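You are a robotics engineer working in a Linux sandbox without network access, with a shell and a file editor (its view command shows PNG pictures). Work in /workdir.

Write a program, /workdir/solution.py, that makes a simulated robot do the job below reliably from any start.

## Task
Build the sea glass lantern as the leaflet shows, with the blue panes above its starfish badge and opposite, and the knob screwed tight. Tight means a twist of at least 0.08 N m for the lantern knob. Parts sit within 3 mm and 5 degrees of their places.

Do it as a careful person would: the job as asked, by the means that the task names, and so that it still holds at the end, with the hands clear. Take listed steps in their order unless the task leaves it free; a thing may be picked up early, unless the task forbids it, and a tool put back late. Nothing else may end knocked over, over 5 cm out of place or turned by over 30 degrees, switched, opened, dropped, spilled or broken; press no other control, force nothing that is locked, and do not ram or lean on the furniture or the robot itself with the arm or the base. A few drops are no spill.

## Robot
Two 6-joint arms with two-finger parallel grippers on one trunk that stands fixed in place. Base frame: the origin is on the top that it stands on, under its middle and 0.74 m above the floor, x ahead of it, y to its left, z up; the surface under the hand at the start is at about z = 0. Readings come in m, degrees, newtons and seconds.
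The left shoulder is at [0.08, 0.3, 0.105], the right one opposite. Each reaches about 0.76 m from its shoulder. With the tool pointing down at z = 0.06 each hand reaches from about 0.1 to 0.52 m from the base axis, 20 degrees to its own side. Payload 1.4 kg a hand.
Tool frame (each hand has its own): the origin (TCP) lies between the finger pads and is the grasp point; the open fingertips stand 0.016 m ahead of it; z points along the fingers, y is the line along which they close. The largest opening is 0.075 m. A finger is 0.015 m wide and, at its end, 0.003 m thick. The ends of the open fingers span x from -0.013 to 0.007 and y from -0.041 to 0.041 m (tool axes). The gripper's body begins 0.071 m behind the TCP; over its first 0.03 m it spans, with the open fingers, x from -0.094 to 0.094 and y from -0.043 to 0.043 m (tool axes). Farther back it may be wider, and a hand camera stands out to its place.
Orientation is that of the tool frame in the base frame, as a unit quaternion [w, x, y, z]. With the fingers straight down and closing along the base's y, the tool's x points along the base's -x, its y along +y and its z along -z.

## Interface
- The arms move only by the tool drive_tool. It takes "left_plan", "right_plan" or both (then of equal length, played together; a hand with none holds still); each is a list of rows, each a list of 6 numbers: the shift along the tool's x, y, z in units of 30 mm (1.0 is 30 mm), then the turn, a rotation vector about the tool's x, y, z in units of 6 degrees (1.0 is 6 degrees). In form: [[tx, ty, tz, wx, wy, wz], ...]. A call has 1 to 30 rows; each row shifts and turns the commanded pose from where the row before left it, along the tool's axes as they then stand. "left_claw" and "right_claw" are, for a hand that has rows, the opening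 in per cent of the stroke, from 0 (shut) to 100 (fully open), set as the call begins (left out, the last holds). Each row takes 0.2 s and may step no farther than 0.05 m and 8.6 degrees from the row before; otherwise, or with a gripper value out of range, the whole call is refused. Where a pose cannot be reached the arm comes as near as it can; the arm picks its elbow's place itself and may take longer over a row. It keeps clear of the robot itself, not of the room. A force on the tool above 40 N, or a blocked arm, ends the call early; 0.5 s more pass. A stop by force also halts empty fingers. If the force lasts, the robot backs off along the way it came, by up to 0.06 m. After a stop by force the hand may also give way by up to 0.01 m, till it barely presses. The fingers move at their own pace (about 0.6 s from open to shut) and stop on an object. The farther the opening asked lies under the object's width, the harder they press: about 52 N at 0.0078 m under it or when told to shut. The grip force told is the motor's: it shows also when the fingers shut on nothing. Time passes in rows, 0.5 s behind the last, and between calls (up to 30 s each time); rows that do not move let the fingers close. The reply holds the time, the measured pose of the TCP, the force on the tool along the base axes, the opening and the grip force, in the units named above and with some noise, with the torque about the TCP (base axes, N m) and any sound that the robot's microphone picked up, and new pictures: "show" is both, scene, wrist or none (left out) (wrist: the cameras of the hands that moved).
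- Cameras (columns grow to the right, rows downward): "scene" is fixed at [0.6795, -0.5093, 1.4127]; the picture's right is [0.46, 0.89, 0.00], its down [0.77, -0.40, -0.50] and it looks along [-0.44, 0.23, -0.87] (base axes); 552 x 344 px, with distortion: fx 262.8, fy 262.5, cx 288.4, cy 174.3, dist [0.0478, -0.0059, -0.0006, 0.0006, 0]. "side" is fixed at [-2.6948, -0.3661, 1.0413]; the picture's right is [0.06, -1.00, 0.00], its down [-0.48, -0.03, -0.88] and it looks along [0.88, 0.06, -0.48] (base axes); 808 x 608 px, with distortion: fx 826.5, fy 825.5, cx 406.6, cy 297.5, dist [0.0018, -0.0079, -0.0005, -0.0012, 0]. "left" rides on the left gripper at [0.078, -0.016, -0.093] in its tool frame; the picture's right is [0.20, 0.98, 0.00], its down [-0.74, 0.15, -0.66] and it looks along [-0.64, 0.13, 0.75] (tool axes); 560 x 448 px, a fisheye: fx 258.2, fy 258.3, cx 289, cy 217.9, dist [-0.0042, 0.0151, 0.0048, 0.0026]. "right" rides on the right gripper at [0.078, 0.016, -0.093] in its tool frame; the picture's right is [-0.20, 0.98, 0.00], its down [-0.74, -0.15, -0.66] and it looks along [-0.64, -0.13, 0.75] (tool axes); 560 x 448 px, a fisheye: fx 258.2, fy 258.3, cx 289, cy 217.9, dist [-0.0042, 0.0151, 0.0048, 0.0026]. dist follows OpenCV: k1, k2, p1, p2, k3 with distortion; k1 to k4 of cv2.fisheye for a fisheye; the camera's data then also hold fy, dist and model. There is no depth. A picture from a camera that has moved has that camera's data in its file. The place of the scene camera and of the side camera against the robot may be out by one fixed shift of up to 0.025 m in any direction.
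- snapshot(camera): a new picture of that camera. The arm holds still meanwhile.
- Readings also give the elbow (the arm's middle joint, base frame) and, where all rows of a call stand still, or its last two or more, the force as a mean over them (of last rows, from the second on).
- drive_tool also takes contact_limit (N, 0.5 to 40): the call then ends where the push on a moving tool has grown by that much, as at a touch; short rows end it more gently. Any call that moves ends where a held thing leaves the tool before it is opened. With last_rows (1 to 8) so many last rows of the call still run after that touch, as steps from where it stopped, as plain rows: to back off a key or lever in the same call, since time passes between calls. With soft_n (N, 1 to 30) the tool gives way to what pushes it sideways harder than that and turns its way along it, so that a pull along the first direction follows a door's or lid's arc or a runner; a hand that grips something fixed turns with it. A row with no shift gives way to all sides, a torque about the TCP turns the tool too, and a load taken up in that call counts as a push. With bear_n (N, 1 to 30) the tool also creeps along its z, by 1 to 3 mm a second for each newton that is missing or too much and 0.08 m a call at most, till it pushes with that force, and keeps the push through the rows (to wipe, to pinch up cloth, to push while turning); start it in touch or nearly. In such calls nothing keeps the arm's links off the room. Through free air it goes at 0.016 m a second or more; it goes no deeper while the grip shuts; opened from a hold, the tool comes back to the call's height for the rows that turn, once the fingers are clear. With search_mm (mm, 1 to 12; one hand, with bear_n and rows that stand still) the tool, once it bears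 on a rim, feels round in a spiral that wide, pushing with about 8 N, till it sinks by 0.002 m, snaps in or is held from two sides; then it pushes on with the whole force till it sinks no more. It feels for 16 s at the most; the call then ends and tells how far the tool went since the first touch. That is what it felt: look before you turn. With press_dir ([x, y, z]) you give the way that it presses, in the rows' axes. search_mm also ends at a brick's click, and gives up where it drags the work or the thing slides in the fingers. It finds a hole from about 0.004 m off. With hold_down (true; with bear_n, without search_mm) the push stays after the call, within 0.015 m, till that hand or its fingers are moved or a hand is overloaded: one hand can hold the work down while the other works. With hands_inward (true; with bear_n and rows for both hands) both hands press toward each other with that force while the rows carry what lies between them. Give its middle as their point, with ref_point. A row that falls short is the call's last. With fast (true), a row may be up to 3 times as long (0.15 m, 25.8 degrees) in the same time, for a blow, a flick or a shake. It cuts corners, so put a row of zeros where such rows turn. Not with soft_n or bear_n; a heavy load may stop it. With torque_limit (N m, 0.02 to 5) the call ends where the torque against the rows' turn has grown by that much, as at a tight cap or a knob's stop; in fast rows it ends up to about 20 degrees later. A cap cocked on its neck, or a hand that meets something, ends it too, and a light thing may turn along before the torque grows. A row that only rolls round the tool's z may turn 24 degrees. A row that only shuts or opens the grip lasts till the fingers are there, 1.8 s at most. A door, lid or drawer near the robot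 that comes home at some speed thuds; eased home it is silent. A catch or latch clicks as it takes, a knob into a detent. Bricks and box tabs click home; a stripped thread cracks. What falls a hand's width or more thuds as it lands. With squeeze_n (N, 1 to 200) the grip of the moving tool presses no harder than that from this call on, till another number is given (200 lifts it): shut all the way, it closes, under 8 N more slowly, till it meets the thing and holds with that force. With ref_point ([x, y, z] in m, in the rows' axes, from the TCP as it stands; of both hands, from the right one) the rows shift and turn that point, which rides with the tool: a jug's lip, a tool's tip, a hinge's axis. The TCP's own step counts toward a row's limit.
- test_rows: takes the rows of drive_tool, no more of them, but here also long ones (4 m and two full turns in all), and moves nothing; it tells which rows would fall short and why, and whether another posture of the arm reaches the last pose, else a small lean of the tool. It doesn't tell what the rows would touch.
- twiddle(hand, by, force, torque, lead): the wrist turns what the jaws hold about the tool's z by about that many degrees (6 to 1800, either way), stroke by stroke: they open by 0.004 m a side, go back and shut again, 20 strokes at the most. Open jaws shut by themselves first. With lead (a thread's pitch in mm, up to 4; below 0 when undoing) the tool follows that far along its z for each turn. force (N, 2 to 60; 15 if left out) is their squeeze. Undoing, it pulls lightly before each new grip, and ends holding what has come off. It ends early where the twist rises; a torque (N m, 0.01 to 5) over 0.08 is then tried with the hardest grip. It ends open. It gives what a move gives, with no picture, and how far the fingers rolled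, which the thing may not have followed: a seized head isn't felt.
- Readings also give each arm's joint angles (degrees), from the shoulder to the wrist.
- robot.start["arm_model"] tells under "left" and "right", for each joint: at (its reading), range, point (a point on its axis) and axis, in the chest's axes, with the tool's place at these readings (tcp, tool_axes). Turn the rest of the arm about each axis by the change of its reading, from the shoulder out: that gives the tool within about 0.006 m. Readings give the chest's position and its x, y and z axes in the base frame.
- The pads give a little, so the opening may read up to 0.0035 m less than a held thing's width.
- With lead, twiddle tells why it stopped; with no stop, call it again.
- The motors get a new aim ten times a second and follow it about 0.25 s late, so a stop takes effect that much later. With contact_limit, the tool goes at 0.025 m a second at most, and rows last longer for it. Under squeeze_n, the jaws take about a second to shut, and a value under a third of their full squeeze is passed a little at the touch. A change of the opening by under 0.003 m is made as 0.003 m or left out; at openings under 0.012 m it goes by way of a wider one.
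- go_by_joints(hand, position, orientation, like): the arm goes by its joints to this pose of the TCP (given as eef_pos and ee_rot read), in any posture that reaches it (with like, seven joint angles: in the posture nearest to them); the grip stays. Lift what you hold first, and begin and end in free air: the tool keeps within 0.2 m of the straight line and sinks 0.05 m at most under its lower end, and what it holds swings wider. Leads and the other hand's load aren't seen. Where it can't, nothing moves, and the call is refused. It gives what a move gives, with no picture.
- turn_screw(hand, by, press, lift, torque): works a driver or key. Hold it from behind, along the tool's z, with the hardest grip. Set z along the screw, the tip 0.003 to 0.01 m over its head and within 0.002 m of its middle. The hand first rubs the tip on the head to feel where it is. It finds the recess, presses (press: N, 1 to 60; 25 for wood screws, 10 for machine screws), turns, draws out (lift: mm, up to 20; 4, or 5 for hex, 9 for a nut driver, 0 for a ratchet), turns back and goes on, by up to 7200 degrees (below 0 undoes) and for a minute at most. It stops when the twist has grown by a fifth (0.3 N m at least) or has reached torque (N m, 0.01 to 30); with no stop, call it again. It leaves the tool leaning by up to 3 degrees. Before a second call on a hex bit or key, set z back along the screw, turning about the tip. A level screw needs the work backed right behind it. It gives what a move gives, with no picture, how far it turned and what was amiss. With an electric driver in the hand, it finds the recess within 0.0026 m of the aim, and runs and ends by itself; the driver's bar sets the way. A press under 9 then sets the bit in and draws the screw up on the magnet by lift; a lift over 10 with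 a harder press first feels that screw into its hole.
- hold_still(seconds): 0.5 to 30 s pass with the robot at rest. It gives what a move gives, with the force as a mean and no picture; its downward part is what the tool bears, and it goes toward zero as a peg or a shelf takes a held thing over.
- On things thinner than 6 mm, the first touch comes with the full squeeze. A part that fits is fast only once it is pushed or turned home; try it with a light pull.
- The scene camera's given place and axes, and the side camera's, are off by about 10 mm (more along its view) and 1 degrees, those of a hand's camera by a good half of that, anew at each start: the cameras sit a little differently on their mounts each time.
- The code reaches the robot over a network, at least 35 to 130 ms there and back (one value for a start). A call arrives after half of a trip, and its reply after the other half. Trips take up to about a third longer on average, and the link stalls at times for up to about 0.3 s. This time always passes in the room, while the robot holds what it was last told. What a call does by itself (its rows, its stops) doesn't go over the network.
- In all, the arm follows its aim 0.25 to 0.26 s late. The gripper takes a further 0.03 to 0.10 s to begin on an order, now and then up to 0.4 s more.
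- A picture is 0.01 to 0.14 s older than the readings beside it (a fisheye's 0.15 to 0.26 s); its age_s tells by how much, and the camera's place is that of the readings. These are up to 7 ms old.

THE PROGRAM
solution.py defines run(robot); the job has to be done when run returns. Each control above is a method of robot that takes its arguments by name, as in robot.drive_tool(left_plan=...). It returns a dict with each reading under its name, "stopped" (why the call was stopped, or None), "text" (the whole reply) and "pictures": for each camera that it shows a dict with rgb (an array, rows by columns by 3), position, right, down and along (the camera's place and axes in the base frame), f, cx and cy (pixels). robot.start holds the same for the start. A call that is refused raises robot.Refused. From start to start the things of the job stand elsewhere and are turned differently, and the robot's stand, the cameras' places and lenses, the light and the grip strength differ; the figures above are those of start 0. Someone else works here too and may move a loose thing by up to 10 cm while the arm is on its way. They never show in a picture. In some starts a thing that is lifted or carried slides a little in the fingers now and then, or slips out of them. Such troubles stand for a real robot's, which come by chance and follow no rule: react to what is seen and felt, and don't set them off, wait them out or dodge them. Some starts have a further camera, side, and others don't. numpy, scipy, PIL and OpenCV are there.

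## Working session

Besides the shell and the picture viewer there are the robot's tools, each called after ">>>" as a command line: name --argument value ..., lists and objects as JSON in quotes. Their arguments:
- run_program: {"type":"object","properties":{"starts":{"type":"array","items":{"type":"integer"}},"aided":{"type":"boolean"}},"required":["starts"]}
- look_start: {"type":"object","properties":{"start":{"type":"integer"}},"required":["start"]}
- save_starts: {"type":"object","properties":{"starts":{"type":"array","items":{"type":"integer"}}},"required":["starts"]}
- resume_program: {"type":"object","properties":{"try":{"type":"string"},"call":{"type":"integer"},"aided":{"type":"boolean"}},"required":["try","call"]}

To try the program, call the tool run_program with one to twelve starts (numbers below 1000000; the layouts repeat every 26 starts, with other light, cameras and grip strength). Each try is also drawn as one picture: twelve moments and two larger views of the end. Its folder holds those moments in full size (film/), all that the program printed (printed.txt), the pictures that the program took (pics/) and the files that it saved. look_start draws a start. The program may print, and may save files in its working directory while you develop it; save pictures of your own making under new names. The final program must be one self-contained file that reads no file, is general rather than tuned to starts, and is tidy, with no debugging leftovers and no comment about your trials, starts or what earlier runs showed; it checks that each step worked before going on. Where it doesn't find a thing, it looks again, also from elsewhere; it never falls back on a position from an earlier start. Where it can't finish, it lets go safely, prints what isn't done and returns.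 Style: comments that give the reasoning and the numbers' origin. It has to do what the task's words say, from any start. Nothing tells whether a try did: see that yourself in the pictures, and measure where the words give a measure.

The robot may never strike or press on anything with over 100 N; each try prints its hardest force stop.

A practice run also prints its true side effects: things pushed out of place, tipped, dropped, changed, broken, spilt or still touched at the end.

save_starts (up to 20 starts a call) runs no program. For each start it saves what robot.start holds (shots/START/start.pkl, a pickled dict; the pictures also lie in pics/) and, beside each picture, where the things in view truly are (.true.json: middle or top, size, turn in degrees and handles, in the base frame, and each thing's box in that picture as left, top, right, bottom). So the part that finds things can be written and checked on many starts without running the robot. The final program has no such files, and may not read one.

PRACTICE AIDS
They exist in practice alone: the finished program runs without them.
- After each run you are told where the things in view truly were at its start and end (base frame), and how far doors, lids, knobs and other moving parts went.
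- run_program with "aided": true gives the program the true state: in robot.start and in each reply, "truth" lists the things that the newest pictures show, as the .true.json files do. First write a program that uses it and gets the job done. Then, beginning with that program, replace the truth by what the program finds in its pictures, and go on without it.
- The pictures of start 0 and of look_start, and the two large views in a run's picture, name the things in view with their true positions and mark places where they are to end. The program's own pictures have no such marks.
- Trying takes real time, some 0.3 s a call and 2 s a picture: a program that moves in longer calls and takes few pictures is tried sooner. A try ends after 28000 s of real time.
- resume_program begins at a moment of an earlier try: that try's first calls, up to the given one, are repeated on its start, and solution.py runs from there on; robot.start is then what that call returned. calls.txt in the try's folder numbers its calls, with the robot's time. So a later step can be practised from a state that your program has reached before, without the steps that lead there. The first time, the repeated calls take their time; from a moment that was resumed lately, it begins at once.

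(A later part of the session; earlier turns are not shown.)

```bash
cd /workdir && ls && wc -l src/*.py && cat src/l_kit.py
```

```text
ba.py
build.py
cal1.pkl
cal1b.pkl
cal1c.pkl
cal3.pkl
cal3b.pkl
col.pkl
crop.py
dev.py
dev0.py
dev1.py
dev2.py
ed.py
exp
feas.py
final_v1.py
lint.py
log.txt
lz.py
mont.py
old
pics
plot.py
runs
shapefit.py
shapes_dev.py
shots
solution.py
src
start0
sum.py
t.py
t10.py
t11.py
t12.py
t13.py
t14.py
t15.py
t16.py
t17.py
t18.py
t19.py
t2.py
t20.py
t21.py
t22.py
t23.py
t24.py
t25.py
t26.py
t27.py
t28.py
t29.py
t3.py
t30.py
t31.py
t32.py
t33.py
t34.py
t35.py
t36.py
t37.py
t38.py
t39.py
t4.py
t40.py
t41.py
t42.py
t43.py
t44.py
t45.py
t46.py
t47.py
t48.py
t49.py
t5.py
t50.py
t51.py
t52.py
t53.py
t54.py
t55.py
t56.py
t57.py
t58.py
t59.py
t6.py
t60.py
t61.py
t62.py
t63.py
t64.py
t65.py
t7.py
t8.py
t9.py
tab.py
trials.py
v
zoom.py
zp.py
   102 src/a_geom.py
   184 src/b_shape.py
    89 src/c_view.py
   191 src/d_parts.py
    90 src/e_belief.py
   131 src/f_chain.py
   113 src/g_fit.py
   176 src/h_search.py
   327 src/i_world.py
   205 src/j_plan.py
   176 src/k_arm.py
   156 src/l_kit.py
   145 src/m_grip.py
   201 src/n_move.py
   401 src/o_job.py
    83 src/z_debug.py
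  2770 total


# ----------------------------------------------------------------------------------------------
# Finding the kit.
# ----------------------------------------------------------------------------------------------

# Stances (azimuth, reach, height, tilt, roll) from which the camera sees all that the arm can
# reach; the second set also looks round the arm's own foot and behind the lantern. They lie high
# over the tallest part, so they are safe before anything has been seen.
SURVEY = [(-15, 0.22, 0.18, 12, 0), (25, 0.24, 0.18, 12, 0), (65, 0.22, 0.18, 12, 0),
          (45, 0.33, 0.21, 28, 20), (15, 0.33, 0.21, 28, 0), (-10, 0.38, 0.21, 28, -20)]
SECOND_SURVEY = [(-30, 0.3, 0.18, 10, -30), (-30, 0.28, 0.2, 22, 60), (0, 0.3, 0.18, 10, 60),
                 (45, 0.42, 0.22, 35, 60), (75, 0.3, 0.18, 10, 60), (90, 0.28, 0.2, 22, 60)]


class Kit:
    """The things on the bench. The base's axes are turned so that its badge faces along -y."""

    def __init__(self, world, arm):
        self.world, self.arm = world, arm
        self.surveys, self.racks = [SURVEY, SECOND_SURVEY], {}
        # Up first, then round.
        rise = arm.planner.stance(arm.tool.q[0], 0.26, 0.185, 15, 0)
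        arm.follow(arm.planner.solve(rise[None])[0], rest=0, right_claw=arm.claw(8 * MM))
        self.shots = self.survey(self.surveys.pop(0))
        self.insist("gripper", lambda: world.sighted or any(map(world.sight_fingers, self.shots)))
        self.base = self.insist("base", self.find_base)
        self.insist("starfish badge", self.find_badge)
        self.find("leaflet", leaflet_shape(), needed=False)
        # Large things first: once known, they are masked out in the search for the others.
        self.roof = self.find("roof", roof_shape())
        self.frame = self.find("top frame", frame_shape())
        self.panes = self.find_board("pane", PANE_RACKS, pane_shape("glass"), PANE_SEATS)
        self.posts = self.find_board("post", POST_RACKS, post_shape(), POST_SEATS)
        self.holder = self.find("candle holder", holder_shape())
        self.candle = self.find("candle", candle_shape())
        self.knob = self.find("knob", knob_shape())
        for thing in (self.roof, self.frame, self.holder, self.candle, self.knob):
            world.settle(thing)
        self.sort_panes()

    def visit(self, postures, *doubted):
        """Pictures from each of these postures that the arm finds a way to."""
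        shots = []
        for q in postures:
            with suppress(Trouble):
                self.arm.travel(q, rest=3, show="wrist")
                shots.append(self.arm.look(*doubted))
        return shots

    def survey(self, stances):
        arm, planner = self.arm, self.arm.planner
        q = planner.solve(np.array([planner.stance(*stance) for stance in stances]))[0]
        return self.visit(q[planner.clearance(q, arm.opening, planner.obstacles(), arm.load) > 20 * MM])

    def inspect(self, thing):
        return self.visit(self.arm.planner.vantages(thing, self.arm.opening, self.arm.load), thing)

    def insist(self, name, attempt, needed=True):
        """What the attempt finds in the pictures so far, or else in more from elsewhere."""
        while True:
            found = attempt()
            if found or (not self.surveys and not needed):
                return found
            if not self.surveys:
                raise Trouble(f"the {name} is not to be seen")
            self.shots += self.survey(self.surveys.pop(0))

    def find_base(self):
        # Till the base has shown how the arm errs, the pictures are too far apart to be joined.
        world, shape = self.world, base_shape()
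        for shot in self.shots[1:] + self.shots[:1]:
            found = world.seek(shape, [shot], least=0.8)
            if found:
                base = world.add("base", shape)
                order = sorted(self.shots, key=lambda other: np.abs(other.q - shot.q).sum())
                world.place(base, (found[0], order))
                world.floors.append((base, (68 * MM, 68 * MM), DECK * MM))
                spots = MM * np.array([(x, y, DECK) for x in (-55, -35, 0, 35, 55) for y in (-36, 36)])
                white = np.median(world.samples(base, spots, EZ, self.shots)[0], 0)
                world.white = white / white[1]
                return base
        return None

    def find_badge(self):
        """The badge is a blue plate, 40 mm wide, round the starfish in the middle of one side."""
        spots = MM * np.array([(x, -68, z) for x in (-15, -11, 11, 15) for z in (19, 23, 27)])
        for turn in (spin(90 * k) for k in range(4)):
            blue = self.world.samples(self.base, apply(turn, spots), -turn[:3, 1], self.shots)[1]["blue"]
            if blue.sum() > 0.4 * (len(blue) + 5):
                self.base.turn(turn)
                return True
        return False

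    def find(self, name, shape, needed=True):
        found = self.insist(name, lambda: self.world.seek(shape, self.shots), needed)
        if found:
            thing = self.world.add(name, shape)
            self.world.place(thing, found)
            return thing
        return None

    def find_board(self, name, racks, shape, seats):
        """A board is sought together with the four parts that stand in its racks."""
        world = self.world
        found = self.insist(name + " board",
                            lambda: world.seek(board_shape(racks, shape, seats), self.shots))
        board = world.add(name + " board", board_shape(racks))
        # They stand on the board itself, so their height and their lean are known closely.
        play = spread(np.array([0.8, 0.3, 0.15]), np.array([0.4, 0.15, 0.3]))
        parts = [world.add(name, shape, board, seat, play) for seat in seats]
        world.place(board, found)
        world.floors.append((board, (130 * MM, 120 * MM), BOARD * MM))
        self.racks[name] = board
        return parts

    def sort_panes(self):
        spots = MM * np.array([(x, 0, z) for x in range(-32, 33, 8) for z in range(30, 88, 8)])
        blueness = []
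        for pane in self.panes:
            faces = [self.world.samples(pane, spots, side * EY, self.shots)[1] for side in (-1, 1)]
            blue, green = (sum(face[colour].sum() for face in faces) for colour in ("blue", "green"))
            blueness.append((blue + 1) / (blue + green + 2))
        debug("blueness", np.round(blueness, 2))
        for rank, k in enumerate(np.argsort(blueness)):
            colour = "green" if rank < 2 else "blue"
            self.panes[k].name, self.panes[k].shape = colour + " pane", pane_shape(colour)

    def refind(self, thing, guesses=()):
        """Looks closely at where a thing was, and then all round, for where it is now. What rides
        on it is sought with it. A find counts once a look aimed at it has borne it out."""
        world, surveys, seen = self.world, [SURVEY, SECOND_SURVEY], []
        riders, shape, before = world.riders(thing), world.whole(thing), thing.pose()
        least = 0.5 if riders else 0.7 if thing is self.base else 0.55     # joints hide edges
        for _ in range(6):
            shots, aim = self.inspect(thing), apply(thing.pose(), shape.middle)
            if shots and not thing.shape.loose and thing.fit.match > 0.75:
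                return
            found = shots and world.seek(shape, shots, [thing, *riders], aim,
                                         [thing.pose(), *guesses], least)
            if found and np.linalg.norm(apply(found[0], shape.middle) - aim) < 30 * MM:
                break
            while surveys and not found:
                seen += self.survey(surveys.pop(0))
                found = seen and world.seek(shape, seen, [thing, *riders], least=least)
            if not found:
                raise Trouble(f"the {thing.name} is not to be seen")
            thing.put(None, found[0], slack(thing, 4, 5))
        T, shots = found
        # Of the turns at which it looks the same, the one nearest to how it stood.
        T = max(T @ turns_of(thing.shape), key=lambda turned: turned[:3, 0] @ before[:3, 0])
        moved = np.linalg.norm(apply(T, shape.middle) - apply(before, shape.middle))
        debug("refind", thing.name, "moved %.1f" % (moved / MM), "tilt %.0f" % angle_between(T[:3, 2], EZ), "at", apply(T, shape.middle).round(3).tolist())
        if shape.loose and not riders or moved > 8 * MM:
            world.place(thing, (T, shots))
            world.settle(thing)
```

```bash
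cd /workdir && cat src/h_search.py && cat t65.py && cat ed.py
```

```text
# ----------------------------------------------------------------------------------------------
# Searching pictures for a shape whose place is not known.
# ----------------------------------------------------------------------------------------------

SMALL = 0.05        # the radius under which a thing counts as small


def sphere_points(count):
    z = 1 - (2 * np.arange(count) + 1) / count
    a = np.arange(count) * np.pi * (3 - 5 ** 0.5)
    return np.c_[np.sqrt(1 - z * z) * np.cos(a), np.sqrt(1 - z * z) * np.sin(a), z]


class View:
    """A picture made ready for a search: the camera's pose, its colours, and what is not yet
    covered by known things (shape, pose)."""

    def __init__(self, picture, camera, white, covers):
        self.picture, self.back = picture, inv(camera).astype(np.float32)
        self.colours = picture.colours(white)
        self.soft = cv2.GaussianBlur(picture.channels, (0, 0), 1.2)
        steps = np.linalg.norm(np.gradient(self.soft, axis=(0, 1)), axis=(0, 3))
        steps = cv2.dilate(steps * picture.valid, np.ones((25, 25), np.uint8))
        self.busy = steps / (steps + 8)
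        self.free = picture.valid.copy()
        for shape, T in covers:
            for hull, _ in shape.solids:
                triangles = hull.points[hull.simplices]
                X = apply(self.back @ T, np.vstack([hull.points, triangles.mean(1),
                                                    *(triangles + triangles[:, [1, 2, 0]]) / 2]))
                X = X[X[:, 2] > 0.1 * np.linalg.norm(X, axis=1)]
                if len(X) > 2:
                    rim = cv2.convexHull(picture.project(X).astype(np.int32))
                    cv2.fillConvexPoly(self.free, rim, 0)

    def agreement(self, X, paints):
        """For sets of spots in the camera's axes: how well they show their colours, and how much
        that counts, by the share of them that is in sight."""
        pixels = self.picture.project(X.astype(np.float32))
        free = self.picture.at(self.free, pixels)
        x, y = np.moveaxis((pixels * free[..., None]).astype(int), 2, 0)
        return (self.colours[y, x, paints] * free).sum(1) / (free.sum(1) + 1e-6), free.mean(1) ** 2


class Template:
    """What a shape looks like from each side: coloured spots, and edges with the way across."""
    SIDES = sphere_points(160)
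    COUNT = 40

    def __init__(self, shape):
        self.shape = shape
        size = (len(self.SIDES), self.COUNT)
        self.made = np.zeros(size[0], bool)
        self.spots, self.edges, self.across = np.zeros((3, *size, 3), np.float32)
        self.paints, self.dark = np.zeros((2, *size), int)

    def make(self, k):
        shape, side, random = self.shape, self.SIDES[k], np.random.default_rng(k)
        eye = shape.middle + 0.35 * side
        points, normals, paints = (a[:600] for a in shape.skin)
        chance = np.maximum(normals @ side, 0) * ~shape.hides(eye, points, -0.15 * MM)
        # Each colour gets its say, however little of it there is.
        chance /= np.sqrt(np.bincount(paints, chance)[paints] + 1)
        pick = random.choice(len(points), self.COUNT, p=chance / chance.sum())
        self.spots[k], self.paints[k] = points[pick], paints[pick]
        points, tangents, dark, line = shape.edges(eye)
        across = np.cross(tangents, side)
        seen = np.flatnonzero(shape.shows(eye, points, line) & (np.linalg.norm(across, axis=1) > 0.3))
        pick = seen[np.linspace(0, len(seen) - 1, self.COUNT).astype(int)] if len(seen) else 0
        self.edges[k], self.across[k] = points[pick], unit(across[pick])
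        self.dark[k] = np.sign((across[pick] * dark[pick]).sum(-1))
        self.made[k] = True

    def rate(self, views, poses, width=None):
        """How well the colours agree, for each pose; with a width, times how much the picture
        changes over that width across the edges."""
        total, weight = np.zeros((2, len(poses)))
        for view in views:
            picture, T = view.picture, view.back @ poses.astype(np.float32)
            middle = apply(T, self.shape.middle)
            side = (-(middle[:, None] @ T[:, :3, :3])[:, 0] @ self.SIDES.T.astype(np.float32)).argmax(1)
            for k in np.unique(side[~self.made[side]]):
                self.make(k)
            value, share = view.agreement(apply(T, self.spots[side]), self.paints[side])
            if width:
                one, two = (picture.project(apply(T, self.edges[side] + e * self.across[side]))
                            for e in (width, -width))
                both = picture.at(view.free, one) * picture.at(view.free, two)
                change = picture.at(view.soft, one) - picture.at(view.soft, two)
                size = np.linalg.norm(change, axis=2) * (change[..., 0] * self.dark[side] <= 0)
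                value *= (both * size / (size + 30)).sum(1) / (both.sum(1) + 4)
            total, weight = total + share * value, weight + share
        return total / (weight + 0.25)


def scatter(random, poses, middle, shift_mm, turn_deg):
    """The poses, each shifted along and turned about the table's axes at random."""
    moved = poses.copy()
    turn = Rotation.from_rotvec(random.normal(size=(len(poses), 3)) * turn_deg * DEG).as_matrix()
    moved[:, :3, :3] = turn @ poses[:, :3, :3]
    moved[:, :3, 3] += apply(poses, middle) - apply(moved, middle) \
        + random.normal(size=(len(poses), 3)) * shift_mm * MM
    return moved


def distinct(poses, scores, shape, count):
    """The best poses, none of them near a better one."""
    marks = apply(poses, [shape.middle, shape.middle + shape.radius * EZ / 2])
    left, chosen = np.argsort(-scores), []
    while len(left) and len(chosen) < count:
        chosen.append(left[0])
        left = left[np.linalg.norm(marks[left] - marks[left[0]], axis=2).max(1) > shape.radius / 3]
    return poses[chosen], scores[chosen]


def grid_step(shape):
    return float(np.clip(shape.radius / 6, 6 * MM, 16 * MM))


def likely_places(views, shape, rests, grid, count):
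    """Sifts a grid of places (rows, columns, 3) with spots taken from all resting poses."""
    random = np.random.default_rng(0)
    points, normals, paints = (a[:400] for a in shape.skin)
    poses = rests[random.integers(len(rests), size=len(points))]
    up = np.argsort(-(poses[:, 2, :3] * normals).sum(1) + random.random(len(points)))[:20]
    spots = (poses[up, :3, :3] @ points[up, :, None])[..., 0] + poses[up, :3, 3]
    places = grid.reshape(-1, 3)
    total, weight = np.zeros((2, len(places)))
    for view in views:
        middles = view.picture.project(apply(view.back, places + spots.mean(0)))
        near = np.flatnonzero(np.abs(middles - view.picture.centre).max(1) < 300)
        value, share = view.agreement(apply(view.back, places[near, None] + spots), paints[up])
        if shape.radius < SMALL:
            # Walls and glare have pale colours too, but no sharp edges.
            value *= view.picture.at(view.busy, middles[near])
        total[near] += share * value
        weight[near] += share
    score = (total / (weight + 0.25)).reshape(grid.shape[:2]).astype(np.float32)
    if shape.radius < SMALL:
        # No one patch may crowd out the others: only its best place and those around count.
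        patch = np.ones((5, 5), np.uint8)
        score = cv2.dilate(score * (score == cv2.dilate(score, np.ones((7, 7), np.uint8))), patch)
    return places[np.argsort(-score.ravel())[:count]]


def search(views, shape, grid, aslant, guesses):
    """The likeliest few poses of a shape that rests on one of the grid's places, and the guesses,
    each with its score and whether it is a guess. aslant(poses) tells by how many degrees it may
    lean there."""
    template, random = Template(shape), np.random.default_rng(0)
    step_mm = grid_step(shape) / MM
    step_deg = np.clip(1.3 * grid_step(shape) / shape.radius / DEG, 10, 30)
    rests = np.array([shape.resting(yaw, tilt) for tilt in shape.tilts for yaw in
                      np.arange(0, max(shape.period, 1) if tilt % 180 == 0 else 360, step_deg)])
    places = likely_places(views, shape, rests, grid, min(1200, 20000 // len(rests)))
    poses = np.tile(rests, (len(places), 1, 1))
    poses[:, :3, 3] += np.repeat(places, len(rests), 0)
    scores = np.concatenate([template.rate(views, part, 0.5 * step_mm * MM)
                             for part in np.array_split(poses, len(poses) // 2000 + 1)])
    # The best few are refined by ever smaller random steps, down to what an edge fit can bridge.
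    seeds = distinct(poses, scores, shape, 24)[0]
    for share in (0.6, 0.5, 0.3, 0.2):
        turns = np.outer(aslant(seeds), (1, 1, 0)) + step_deg * EZ
        poses, turns = (np.repeat(a, 1600 // len(seeds), 0) for a in (seeds, turns))
        poses = scatter(random, poses, shape.middle, share * np.array([step_mm, step_mm, 4]),
                        share * turns).reshape(len(seeds), -1, 4, 4)
        poses[:, 0] = seeds
        width = max(2, 0.7 * share * step_mm) * MM
        scores = template.rate(views, poses.reshape(-1, 4, 4), width).reshape(len(seeds), -1)
        seeds, scores = distinct(poses[np.arange(len(seeds)), scores.argmax(1)], scores.max(1),
                                 shape, max(6, len(seeds) * 2 // 3))
    guessed = [False] * len(seeds[:6]) + [True] * len(guesses)
    seeds = np.array([*seeds[:6], *guesses])
    return zip(seeds, template.rate(views, seeds, width), guessed)
"""offline Kit on stored survey pictures"""
from t50 import *
class Fake(Kit):
    def __init__(self,world,shots):
        class A:
            class planner:
                stance=staticmethod(lambda *a:np.eye(4));solve=staticmethod(lambda *a:[0])
            class tool: q=[0]
            follow=claw=staticmethod(lambda *a,**k:0)
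        self.sets=[shots,[]]
        Kit.__init__(self,world,A)
    def survey(self,stances):
        S=self.sets.pop(0)
        if not S: print('SECOND SURVEY')
        for s in S: self.world.tool.stand_at(s.q);self.world.hand.shape=s.hand
        return S
def survey_of(run,pics=None):
    S=[]
    for n in range(1,7):
        d=pickle.load(open(f'runs/{run}/L{n:03d}.pkl','rb'))
        if pics: d['data']['rgb']=cv2.imread(sorted(glob.glob(f'runs/{pics}/pics/*_right.png'))[n])[...,::-1]
        S.append(Shot(Picture(d['data']),d['q'],hand_shape(round(d['opening']/MM,1))))
    return S
if __name__=='__main__':
    k=Fake(World(start(1059)),survey_of('036_start1059','034_start1059'))
    for t in k.world.things: print("FOUND", t.name, apply(t.pose(), t.shape.middle).round(3).tolist(), "%.0f" % heading(t.pose()[:3, 0]))
def sub(f,a,b,n=1):
    s=open('/workdir/src/'+f).read()
    assert s.count(a)>=1,(f,a)
    assert n!=1 or s.count(a)==1,(f,a,s.count(a))
    open('/workdir/src/'+f,'w').write(s.replace(a,b))
def between(f,a,b,new):
    """replaces from the start of a up to (not including) b; b None = to the end"""
    s=open('/workdir/src/'+f).read()
    assert s.count(a)==1,(f,a,s.count(a))
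    i=s.index(a);j=len(s) if b is None else s.index(b,i+1)
    open('/workdir/src/'+f,'w').write(s[:i]+new+s[j:])
```

```bash
cd /workdir && cat src/i_world.py
```

```text
# ----------------------------------------------------------------------------------------------
# The world as the right hand's camera shows it. The fixed cameras are too far off to help: a
# pixel of theirs is 3 to 5 mm, and the fits have 0.2 mm of play.
# ----------------------------------------------------------------------------------------------

def camera_pose(data):
    axes = np.transpose([data["right"], data["down"], data["along"]])
    return pose(data["position"], Rotation.from_matrix(axes).as_matrix())


def slack(thing, shift_mm, turn_deg):
    """The covariance of a shift, and of a turn about the thing's middle."""
    A = adjoint(shift(*thing.shape.middle))
    return A @ spread(shift_mm, turn_deg) @ A.T


def sliding(thing, shift_mm, turn_deg):
    """The same for a thing that stays flat on the table."""
    return slack(thing, np.array([shift_mm, shift_mm, 0]), np.array([0, 0, turn_deg]))


def in_pads(thing, shift_mm, turn_deg):
    """The covariance of a held thing's shift and turn, given in the hand's axes at the pads."""
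    A = adjoint(inv(thing.local) @ shift(z=6 * MM))
    return A @ spread(shift_mm, turn_deg) @ A.T


class Shot:
    """A picture, with the joint angles and the hand's shape that go with it."""

    def __init__(self, picture, q, hand):
        self.picture, self.q, self.hand = picture, q, hand


class World:
    def __init__(self, start):
        self.belief = Belief()
        self.chain = Chain(start, "right")
        self.tool = Tool(self.belief, self.chain, self.chain.read(start))
        data = start["pictures"]["right"]
        # A hand camera's given place is said to be off by a good 5 mm and half a degree.
        mount = inv(reading_pose(start, "right")) @ camera_pose(data)
        self.camera = Thing(self.belief, "camera", None, self.tool, mount,
                            spread(np.array([4.5, 6, 6]), 0.45))
        self.hand = Thing(self.belief, "hand", None, self.tool, cov=spread(0.1, 0.3))
        self.things = []
        self.floors = []                # (thing, half sizes, height) of tops that things stand on
        self.white = (1.03, 1.0, 0.92)  # warm room light, till the base's top tells better
        self.note(start)
        self.sighted = self.sight_fingers(self.shot(start))

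    def sight_fingers(self, shot):
        """The fingers tell how the camera sits on its mount. A fit from far off may find only one
        of them, so it is begun from places all round. Both together match 0.9 or better."""
        T, H = self.belief.relation(self.camera, self.hand)
        fit = max((Fit(shot.picture, shot.hand, shift(*step) @ T, H @ self.belief.cov @ H.T, [])
                   for step in 10 * MM * np.vstack([0 * EZ, sphere_points(20)])), key=lambda fit: fit.score)
        if fit.match > 0.8:
            self.camera.local = self.camera.local @ shift(*(T - fit.pose)[:3, 3])
            self.track(self.hand, shot)
        return fit.match > 0.8

    def note(self, reply):
        self.tool.stand_at(self.chain.read(reply))
        self.hand.shape = hand_shape(round(reply["right_grip_width"] / MM, 1))

    def shot(self, reply):
        return Shot(Picture(reply["pictures"]["right"]), self.tool.q, self.hand.shape)

    def add(self, name, shape, *where):
        self.things.append(Thing(self.belief, name, shape, *where))
        return self.things[-1]

    def riders(self, thing):
        return [other for other in self.things
                if other.parent is thing or (other.parent and other.parent.parent is thing)]

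    def whole(self, thing):
        """The shape of a thing together with all that rides on it."""
        if not self.riders(thing):
            return thing.shape
        shape = Shape(period=360, rough=thing.shape.rough)
        for member in (thing, *self.riders(thing)):
            shape.include(member.shape, inv(thing.pose()) @ member.pose())
        return shape.finish()

    def carriers(self, thing):
        """The base or the board on which a thing rides, in a list that may be empty."""
        while thing is not None and thing.shape.loose:
            thing = thing.parent
        return [] if thing is None else [thing]

    def jostle(self, thing):
        """The base and the boards slide under a push of a few newtons on what they carry."""
        for carrier in self.carriers(thing):
            carrier.loosen(sliding(carrier, 0.8, 0.6))

    def lose(self, thing):
        """Takes a thing that has fallen off the map. The search for it starts on the table below."""
        thing.hand_over(None)
        thing.local = shift(z=20 * MM - apply(thing.pose(), thing.shape.middle)[2]) @ thing.local
        self.things.remove(thing)

    # Following things that are known.

    def standing(self, back, shot, but):
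        """The shapes that may hide the things in `but`, with their poses in the camera's axes."""
        hand = inv(self.camera.local) @ self.hand.local
        return [(shot.hand, hand)] * (self.hand not in but) + [
            (thing.shape, hand @ thing.local if thing.parent is self.hand else back @ thing.pose())
            for thing in self.things if thing not in but]

    def track(self, thing, shot, budged=None, whole=None):
        """Learns from the edges of the thing, or of the whole that it carries, in a picture. It is
        also tried that the thing has budged, by about this covariance or far more; that is
        believed only if it fits clearly better."""
        T, H = self.belief.relation(self.camera, thing)
        cov = H @ self.belief.cov @ H.T
        others = self.standing(inv(self.camera.pose()), shot, [thing] + self.riders(thing) * bool(whole))
        fit, leeway = Fit(shot.picture, whole or thing.shape, T, cov, others), 0
        if fit.seen < 8 or not thing.shape.loose and fit.lever() < 2:
            budged = None       # too little shows to tell
        for scale in () if budged is None else (1, 6):
            wide = Fit(shot.picture, thing.shape, T, cov + scale * budged, others)
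            debug_wide(thing, fit, wide, scale)
            if wide.match > max(0.7, fit.match) and wide.score > 1.05 * fit.score + 4:
                fit, leeway = wide, scale * budged
            if fit.match > 0.75:
                break
        thing.loosen(leeway)
        if fit.seen > 8 and fit.match > 0.55:
            fit.teach(self.belief, H)
        thing.fit = fit

    def observe(self, shot, doubted=()):
        """Follows all things, the best known first, as they pin down the camera for the rest.
        A held thing can only slide along the pads, and turn between them."""
        def doubt(thing):
            H = self.belief.relation(self.camera, thing)[1]
            return thing in last, np.trace((H @ self.belief.cov @ H.T)[3:, 3:]) * thing.shape.rough

        last = [member for thing in doubted for member in (thing, *self.riders(thing))]
        for thing in sorted(self.things, key=doubt):
            budged = None
            if thing.parent is self.hand:
                budged = in_pads(thing, (3, 0.1, 3), (0.2, 5, 0.2))
            elif thing in doubted:
                budged = slack(thing, 4, 5) if thing.shape.loose else sliding(thing, 4, 3)
            self.track(thing, shot, budged)

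    def replay(self, things, shots, whole=None):
        """Follows these things through earlier pictures."""
        now = self.tool.q
        for shot in shots:
            self.tool.stand_at(shot.q)
            for thing in things:
                self.track(thing, shot, whole=whole)
        self.tool.stand_at(now)

    # Finding things.

    def floor(self, points):
        """The height of the table, board or base under each point."""
        height = np.zeros(len(points))
        for thing, half, top in self.floors:
            inside = (np.abs(apply(inv(thing.pose()), points)[:, :2]) < half).all(1)
            height[inside] = top
        return height

    def view(self, shot, sought, lowest=BOARD):
        """Known things are masked out, but for the tops up to a height (mm)."""
        flat = [thing for thing, _, top in self.floors if top <= lowest * MM]
        tool = self.tool.pose_at(shot.q)
        covers = [(thing.shape, tool @ thing.local if thing.parent is self.hand else thing.pose())
                  for thing in self.things if thing not in sought + flat]
        return View(shot.picture, tool @ self.camera.local, self.white, covers + [(shot.hand, tool)])

    def leaning(self, shape, T, sought):
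        """Whether a thing at this pose lies across a step or against another thing."""
        corners = apply(T, shape.corners)
        around = np.vstack([corners + 3 * MM * np.array([x, y, 0]) for x, y in CORNERS])
        if not shape.loose:
            return False
        return np.ptp(self.floor(around)) > 0 or any(
            thing.shape.distance(apply(inv(thing.pose()), corners + (0, 0, 2 * MM))).min() < 0
            for thing in self.things if thing not in sought and thing.shape.loose)

    def doubt(self, shape, T, sought, shift_mm):
        """The covariance of a pose that a search has given."""
        A = adjoint(inv(T) @ shift(*apply(T, shape.middle)))
        turn = np.clip(0.25 / shape.radius, 2, 10)
        tilt = turn if self.leaning(shape, T, sought) else 2
        return A @ spread(shift_mm, np.array([tilt, tilt, turn])) @ A.T

    def seek(self, shape, shots, sought=(), near=None, guesses=(), least=0.55):
        """The pose at which the pictures show the shape, anywhere within the arm's reach or near
        a point, and the pictures in the order of how well they show it; None if they don't.
        `sought` are the known things that the shape stands for."""
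        sought, step = list(sought), grid_step(shape)
        if near is None:
            x, y = np.meshgrid(np.arange(-0.1, 0.72, step), np.arange(-0.5, 0.6, step))
        else:
            x, y = np.meshgrid(*[np.arange(-0.13, 0.13, step)] * 2)
        grid = np.stack([x, y, 0 * x], 2) + (self.chain.points[0] if near is None else near)
        grid[..., 2] = shape.loose * self.floor(grid.reshape(-1, 3)).reshape(x.shape)

        def aslant(poses):
            return [min(20, 0.7 / shape.radius) if self.leaning(shape, T, sought) else 1.5
                    for T in poses]

        # A part that was known may have fallen on the base, which looks much like some parts.
        searches = [(BOARD, least), (DECK, 0.75)][:2 if sought and shape.loose else 1]
        best, found = 0.7, None
        for lowest, needed in searches:
            views = [self.view(shot, sought, lowest) for shot in shots]
            for seed, score, guessed in search(views, shape, grid, aslant, guesses):
                cov = self.doubt(shape, seed, sought, 3 + shape.radius / (40 * MM))
                fits = [Fit(shot.picture, shape, view.back @ seed, cov,
                            self.standing(view.back, shot, sought))
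                        for shot, view in zip(shots, views)]
                seen = np.array([fit.seen / np.linalg.norm(fit.pose[:3, 3]) for fit in fits])
                shown = seen * [fit.match for fit in fits]
                match = shown.sum() / (seen.sum() + 1e-9)
                # Some 40 per cent of the edge points find a step by chance.
                surplus = sum(max(fit.score - 0.6 * fit.seen, 0) for fit in fits)
                # A guess may lie in front of known things, which the search masks out.
                if guessed and match > 0.7:
                    tint = self.tint(shape, [fit.pose for fit in fits], shots, views, sought)
                    score = max(score, 0.6 * min(tint, 0.5))
                worth = score * match ** 2 * surplus ** 0.5
                debug("  seed", seed[:3, 3].round(3), "tilt %.0f colour %.2f match %.2f worth %.2f" % (angle_between(seed[:3, 2], EZ), score, match, worth))
                if match > needed and worth > best:
                    best, found = worth, (seed, [shots[k] for k in np.argsort(-shown)])
        return found

    def settle(self, thing):
        """A thing that lies wholly on one top, nearly as it would rest there, does rest there."""
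        T, shape = thing.pose(), thing.shape
        tilt = angle_between(T[:3, 2], EZ)
        rest = min(shape.tilts, key=lambda rest: abs(rest - tilt))
        if abs(tilt - rest) > 12 or self.leaning(shape, T, [thing]):
            return
        middle = apply(T, shape.middle)
        turn = spin(rest - tilt, unit(np.cross(EZ, T[:3, 2])))
        level = shift(*middle) @ turn @ shift(*-middle) @ T
        level[2, 3] -= apply(level, shape.corners)[:, 2].min()
        level[2, 3] += self.floor(middle[None])[0] if shape.loose else 0
        if abs(level[2, 3] - T[2, 3]) < 8 * MM + 0.2 * shape.radius:
            A = adjoint(inv(level) @ shift(*apply(level, shape.middle)))
            if rest % 180:      # on its side it may still roll, and its shape is known less well
                cov = A @ spread(np.array([500, 500, 0.6]), np.array([2, 2, 200])) @ A.T \
                    + spread(0, np.array([0, 0, 200 * (shape.period == 0)]))
            else:
                cov = A @ spread(np.array([500, 500, 0.2]), np.array([0.1, 0.1, 200])) @ A.T
            thing.confine(None, level, cov)

    def place(self, thing, found):
        """Puts a thing where it was found, and refines that with the pictures that show it. The
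        edges of a bare board are easily mistaken, so what it carries is first fitted with it."""
        T, shots = found
        if thing not in self.things:
            self.things.append(thing)
        thing.put(None, T, self.doubt(thing.shape, T, [thing], 4 + thing.shape.radius / (8 * MM)))
        if not thing.shape.loose:
            self.settle(thing)
        self.replay([thing], shots, self.whole(thing))
        self.replay(self.riders(thing), shots)
        T = thing.pose()
        if thing.shape.stripes and abs(T[2, 2]) < 0.7:      # it lies, maybe the other way round
            debug("stripe %.0f flipped %.0f" % (self.contrast(thing, T, shots), self.contrast(thing, T @ thing.shape.flip, shots)))
            if self.contrast(thing, T @ thing.shape.flip, shots) > self.contrast(thing, T, shots) + 10:
                self.place(thing, (T @ thing.shape.flip, shots))

    def in_sight(self, T, points, normals, shot, view, sought):
        """Which points on the surface of a thing at pose T, in the camera's axes, the picture
        shows, and their pixels."""
        X = apply(T, points)
        pixels = shot.picture.project(X)
        seen = (-unit(X) @ T[:3, :3] * normals).sum(1) > 0.2
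        for shape, place in self.standing(view.back, shot, sought):
            seen &= ~shape.hides(inv(place)[:3, 3], apply(inv(place), X), 2 * MM)
        seen &= shot.picture.at(shot.picture.valid, pixels) > 0
        return seen, pixels[seen]

    def tint(self, shape, poses, shots, views, sought):
        """How well a shape, at its pose in each picture, shows its own colours."""
        points, normals, paints = (a[:400] for a in shape.skin)
        agreed = []
        for T, shot, view in zip(poses, shots, views):
            seen, pixels = self.in_sight(T, points, normals, shot, view, sought)
            agreed += list(np.choose(paints[seen], shot.picture.at(view.colours, pixels).T))
        debug("  tint", len(agreed), "%.2f" % (sum(agreed) / (len(agreed) + 5)))
        return sum(agreed) / (len(agreed) + 5)

    def contrast(self, thing, T, shots):
        """By how many grey levels the stripe of a thing at pose T stands out from both sides of it.
        A stripe gives 15 to 60 and a bare surface about 2; one that is out of sight counts as 8."""
        stripes, contrasts = thing.shape.stripes, [8]
        for shot in shots:
            picture, back = shot.picture, inv(self.tool.pose_at(shot.q) @ self.camera.local)
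            bearing = heading(inv(back @ T)[:2, 3])
            rows = apply(back @ T, stripes[min(stripes, key=lambda a: abs(wrap(a - bearing, 360)))])
            seen = np.ones(rows.shape[1], bool)
            for X in rows[::2]:
                seen &= picture.at(picture.valid, picture.project(X)) > 0
                seen &= ~thing.shape.hides(inv(back @ T)[:3, 3], apply(inv(back @ T), X), -0.2 * MM)
                for shape, place in self.standing(back, shot, [thing]):
                    seen &= ~shape.hides(inv(place)[:3, 3], apply(inv(place), X), 1.5 * MM)
            soft = cv2.GaussianBlur(picture.channels, (0, 0), 1)
            left, middle, right = (picture.at(soft, picture.project(X)) for X in rows)
            contrast = np.sqrt(((middle - left) * (middle - right)).sum(1).clip(0))
            contrast[(middle[:, 0] > left[:, 0]) & thing.shape.dark_stripe] = 0
            contrasts += list(contrast[seen])
        return np.mean(contrasts)

    def samples(self, thing, points, normal, shots):
        """The pixels at points of one of the thing's faces, in the pictures that show that face,
        and how well they agree with each colour."""
        rgb, colours = [], []
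        for shot in shots:
            view = self.view(shot, [thing])
            pixels = self.in_sight(view.back @ thing.pose(), points, normal, shot, view, [thing])[1]
            rgb.append(shot.picture.at(shot.picture.rgb, pixels))
            colours.append(shot.picture.at(view.colours, pixels))
        return np.vstack(rgb), dict(zip(COLOURS, np.vstack(colours).T))
```

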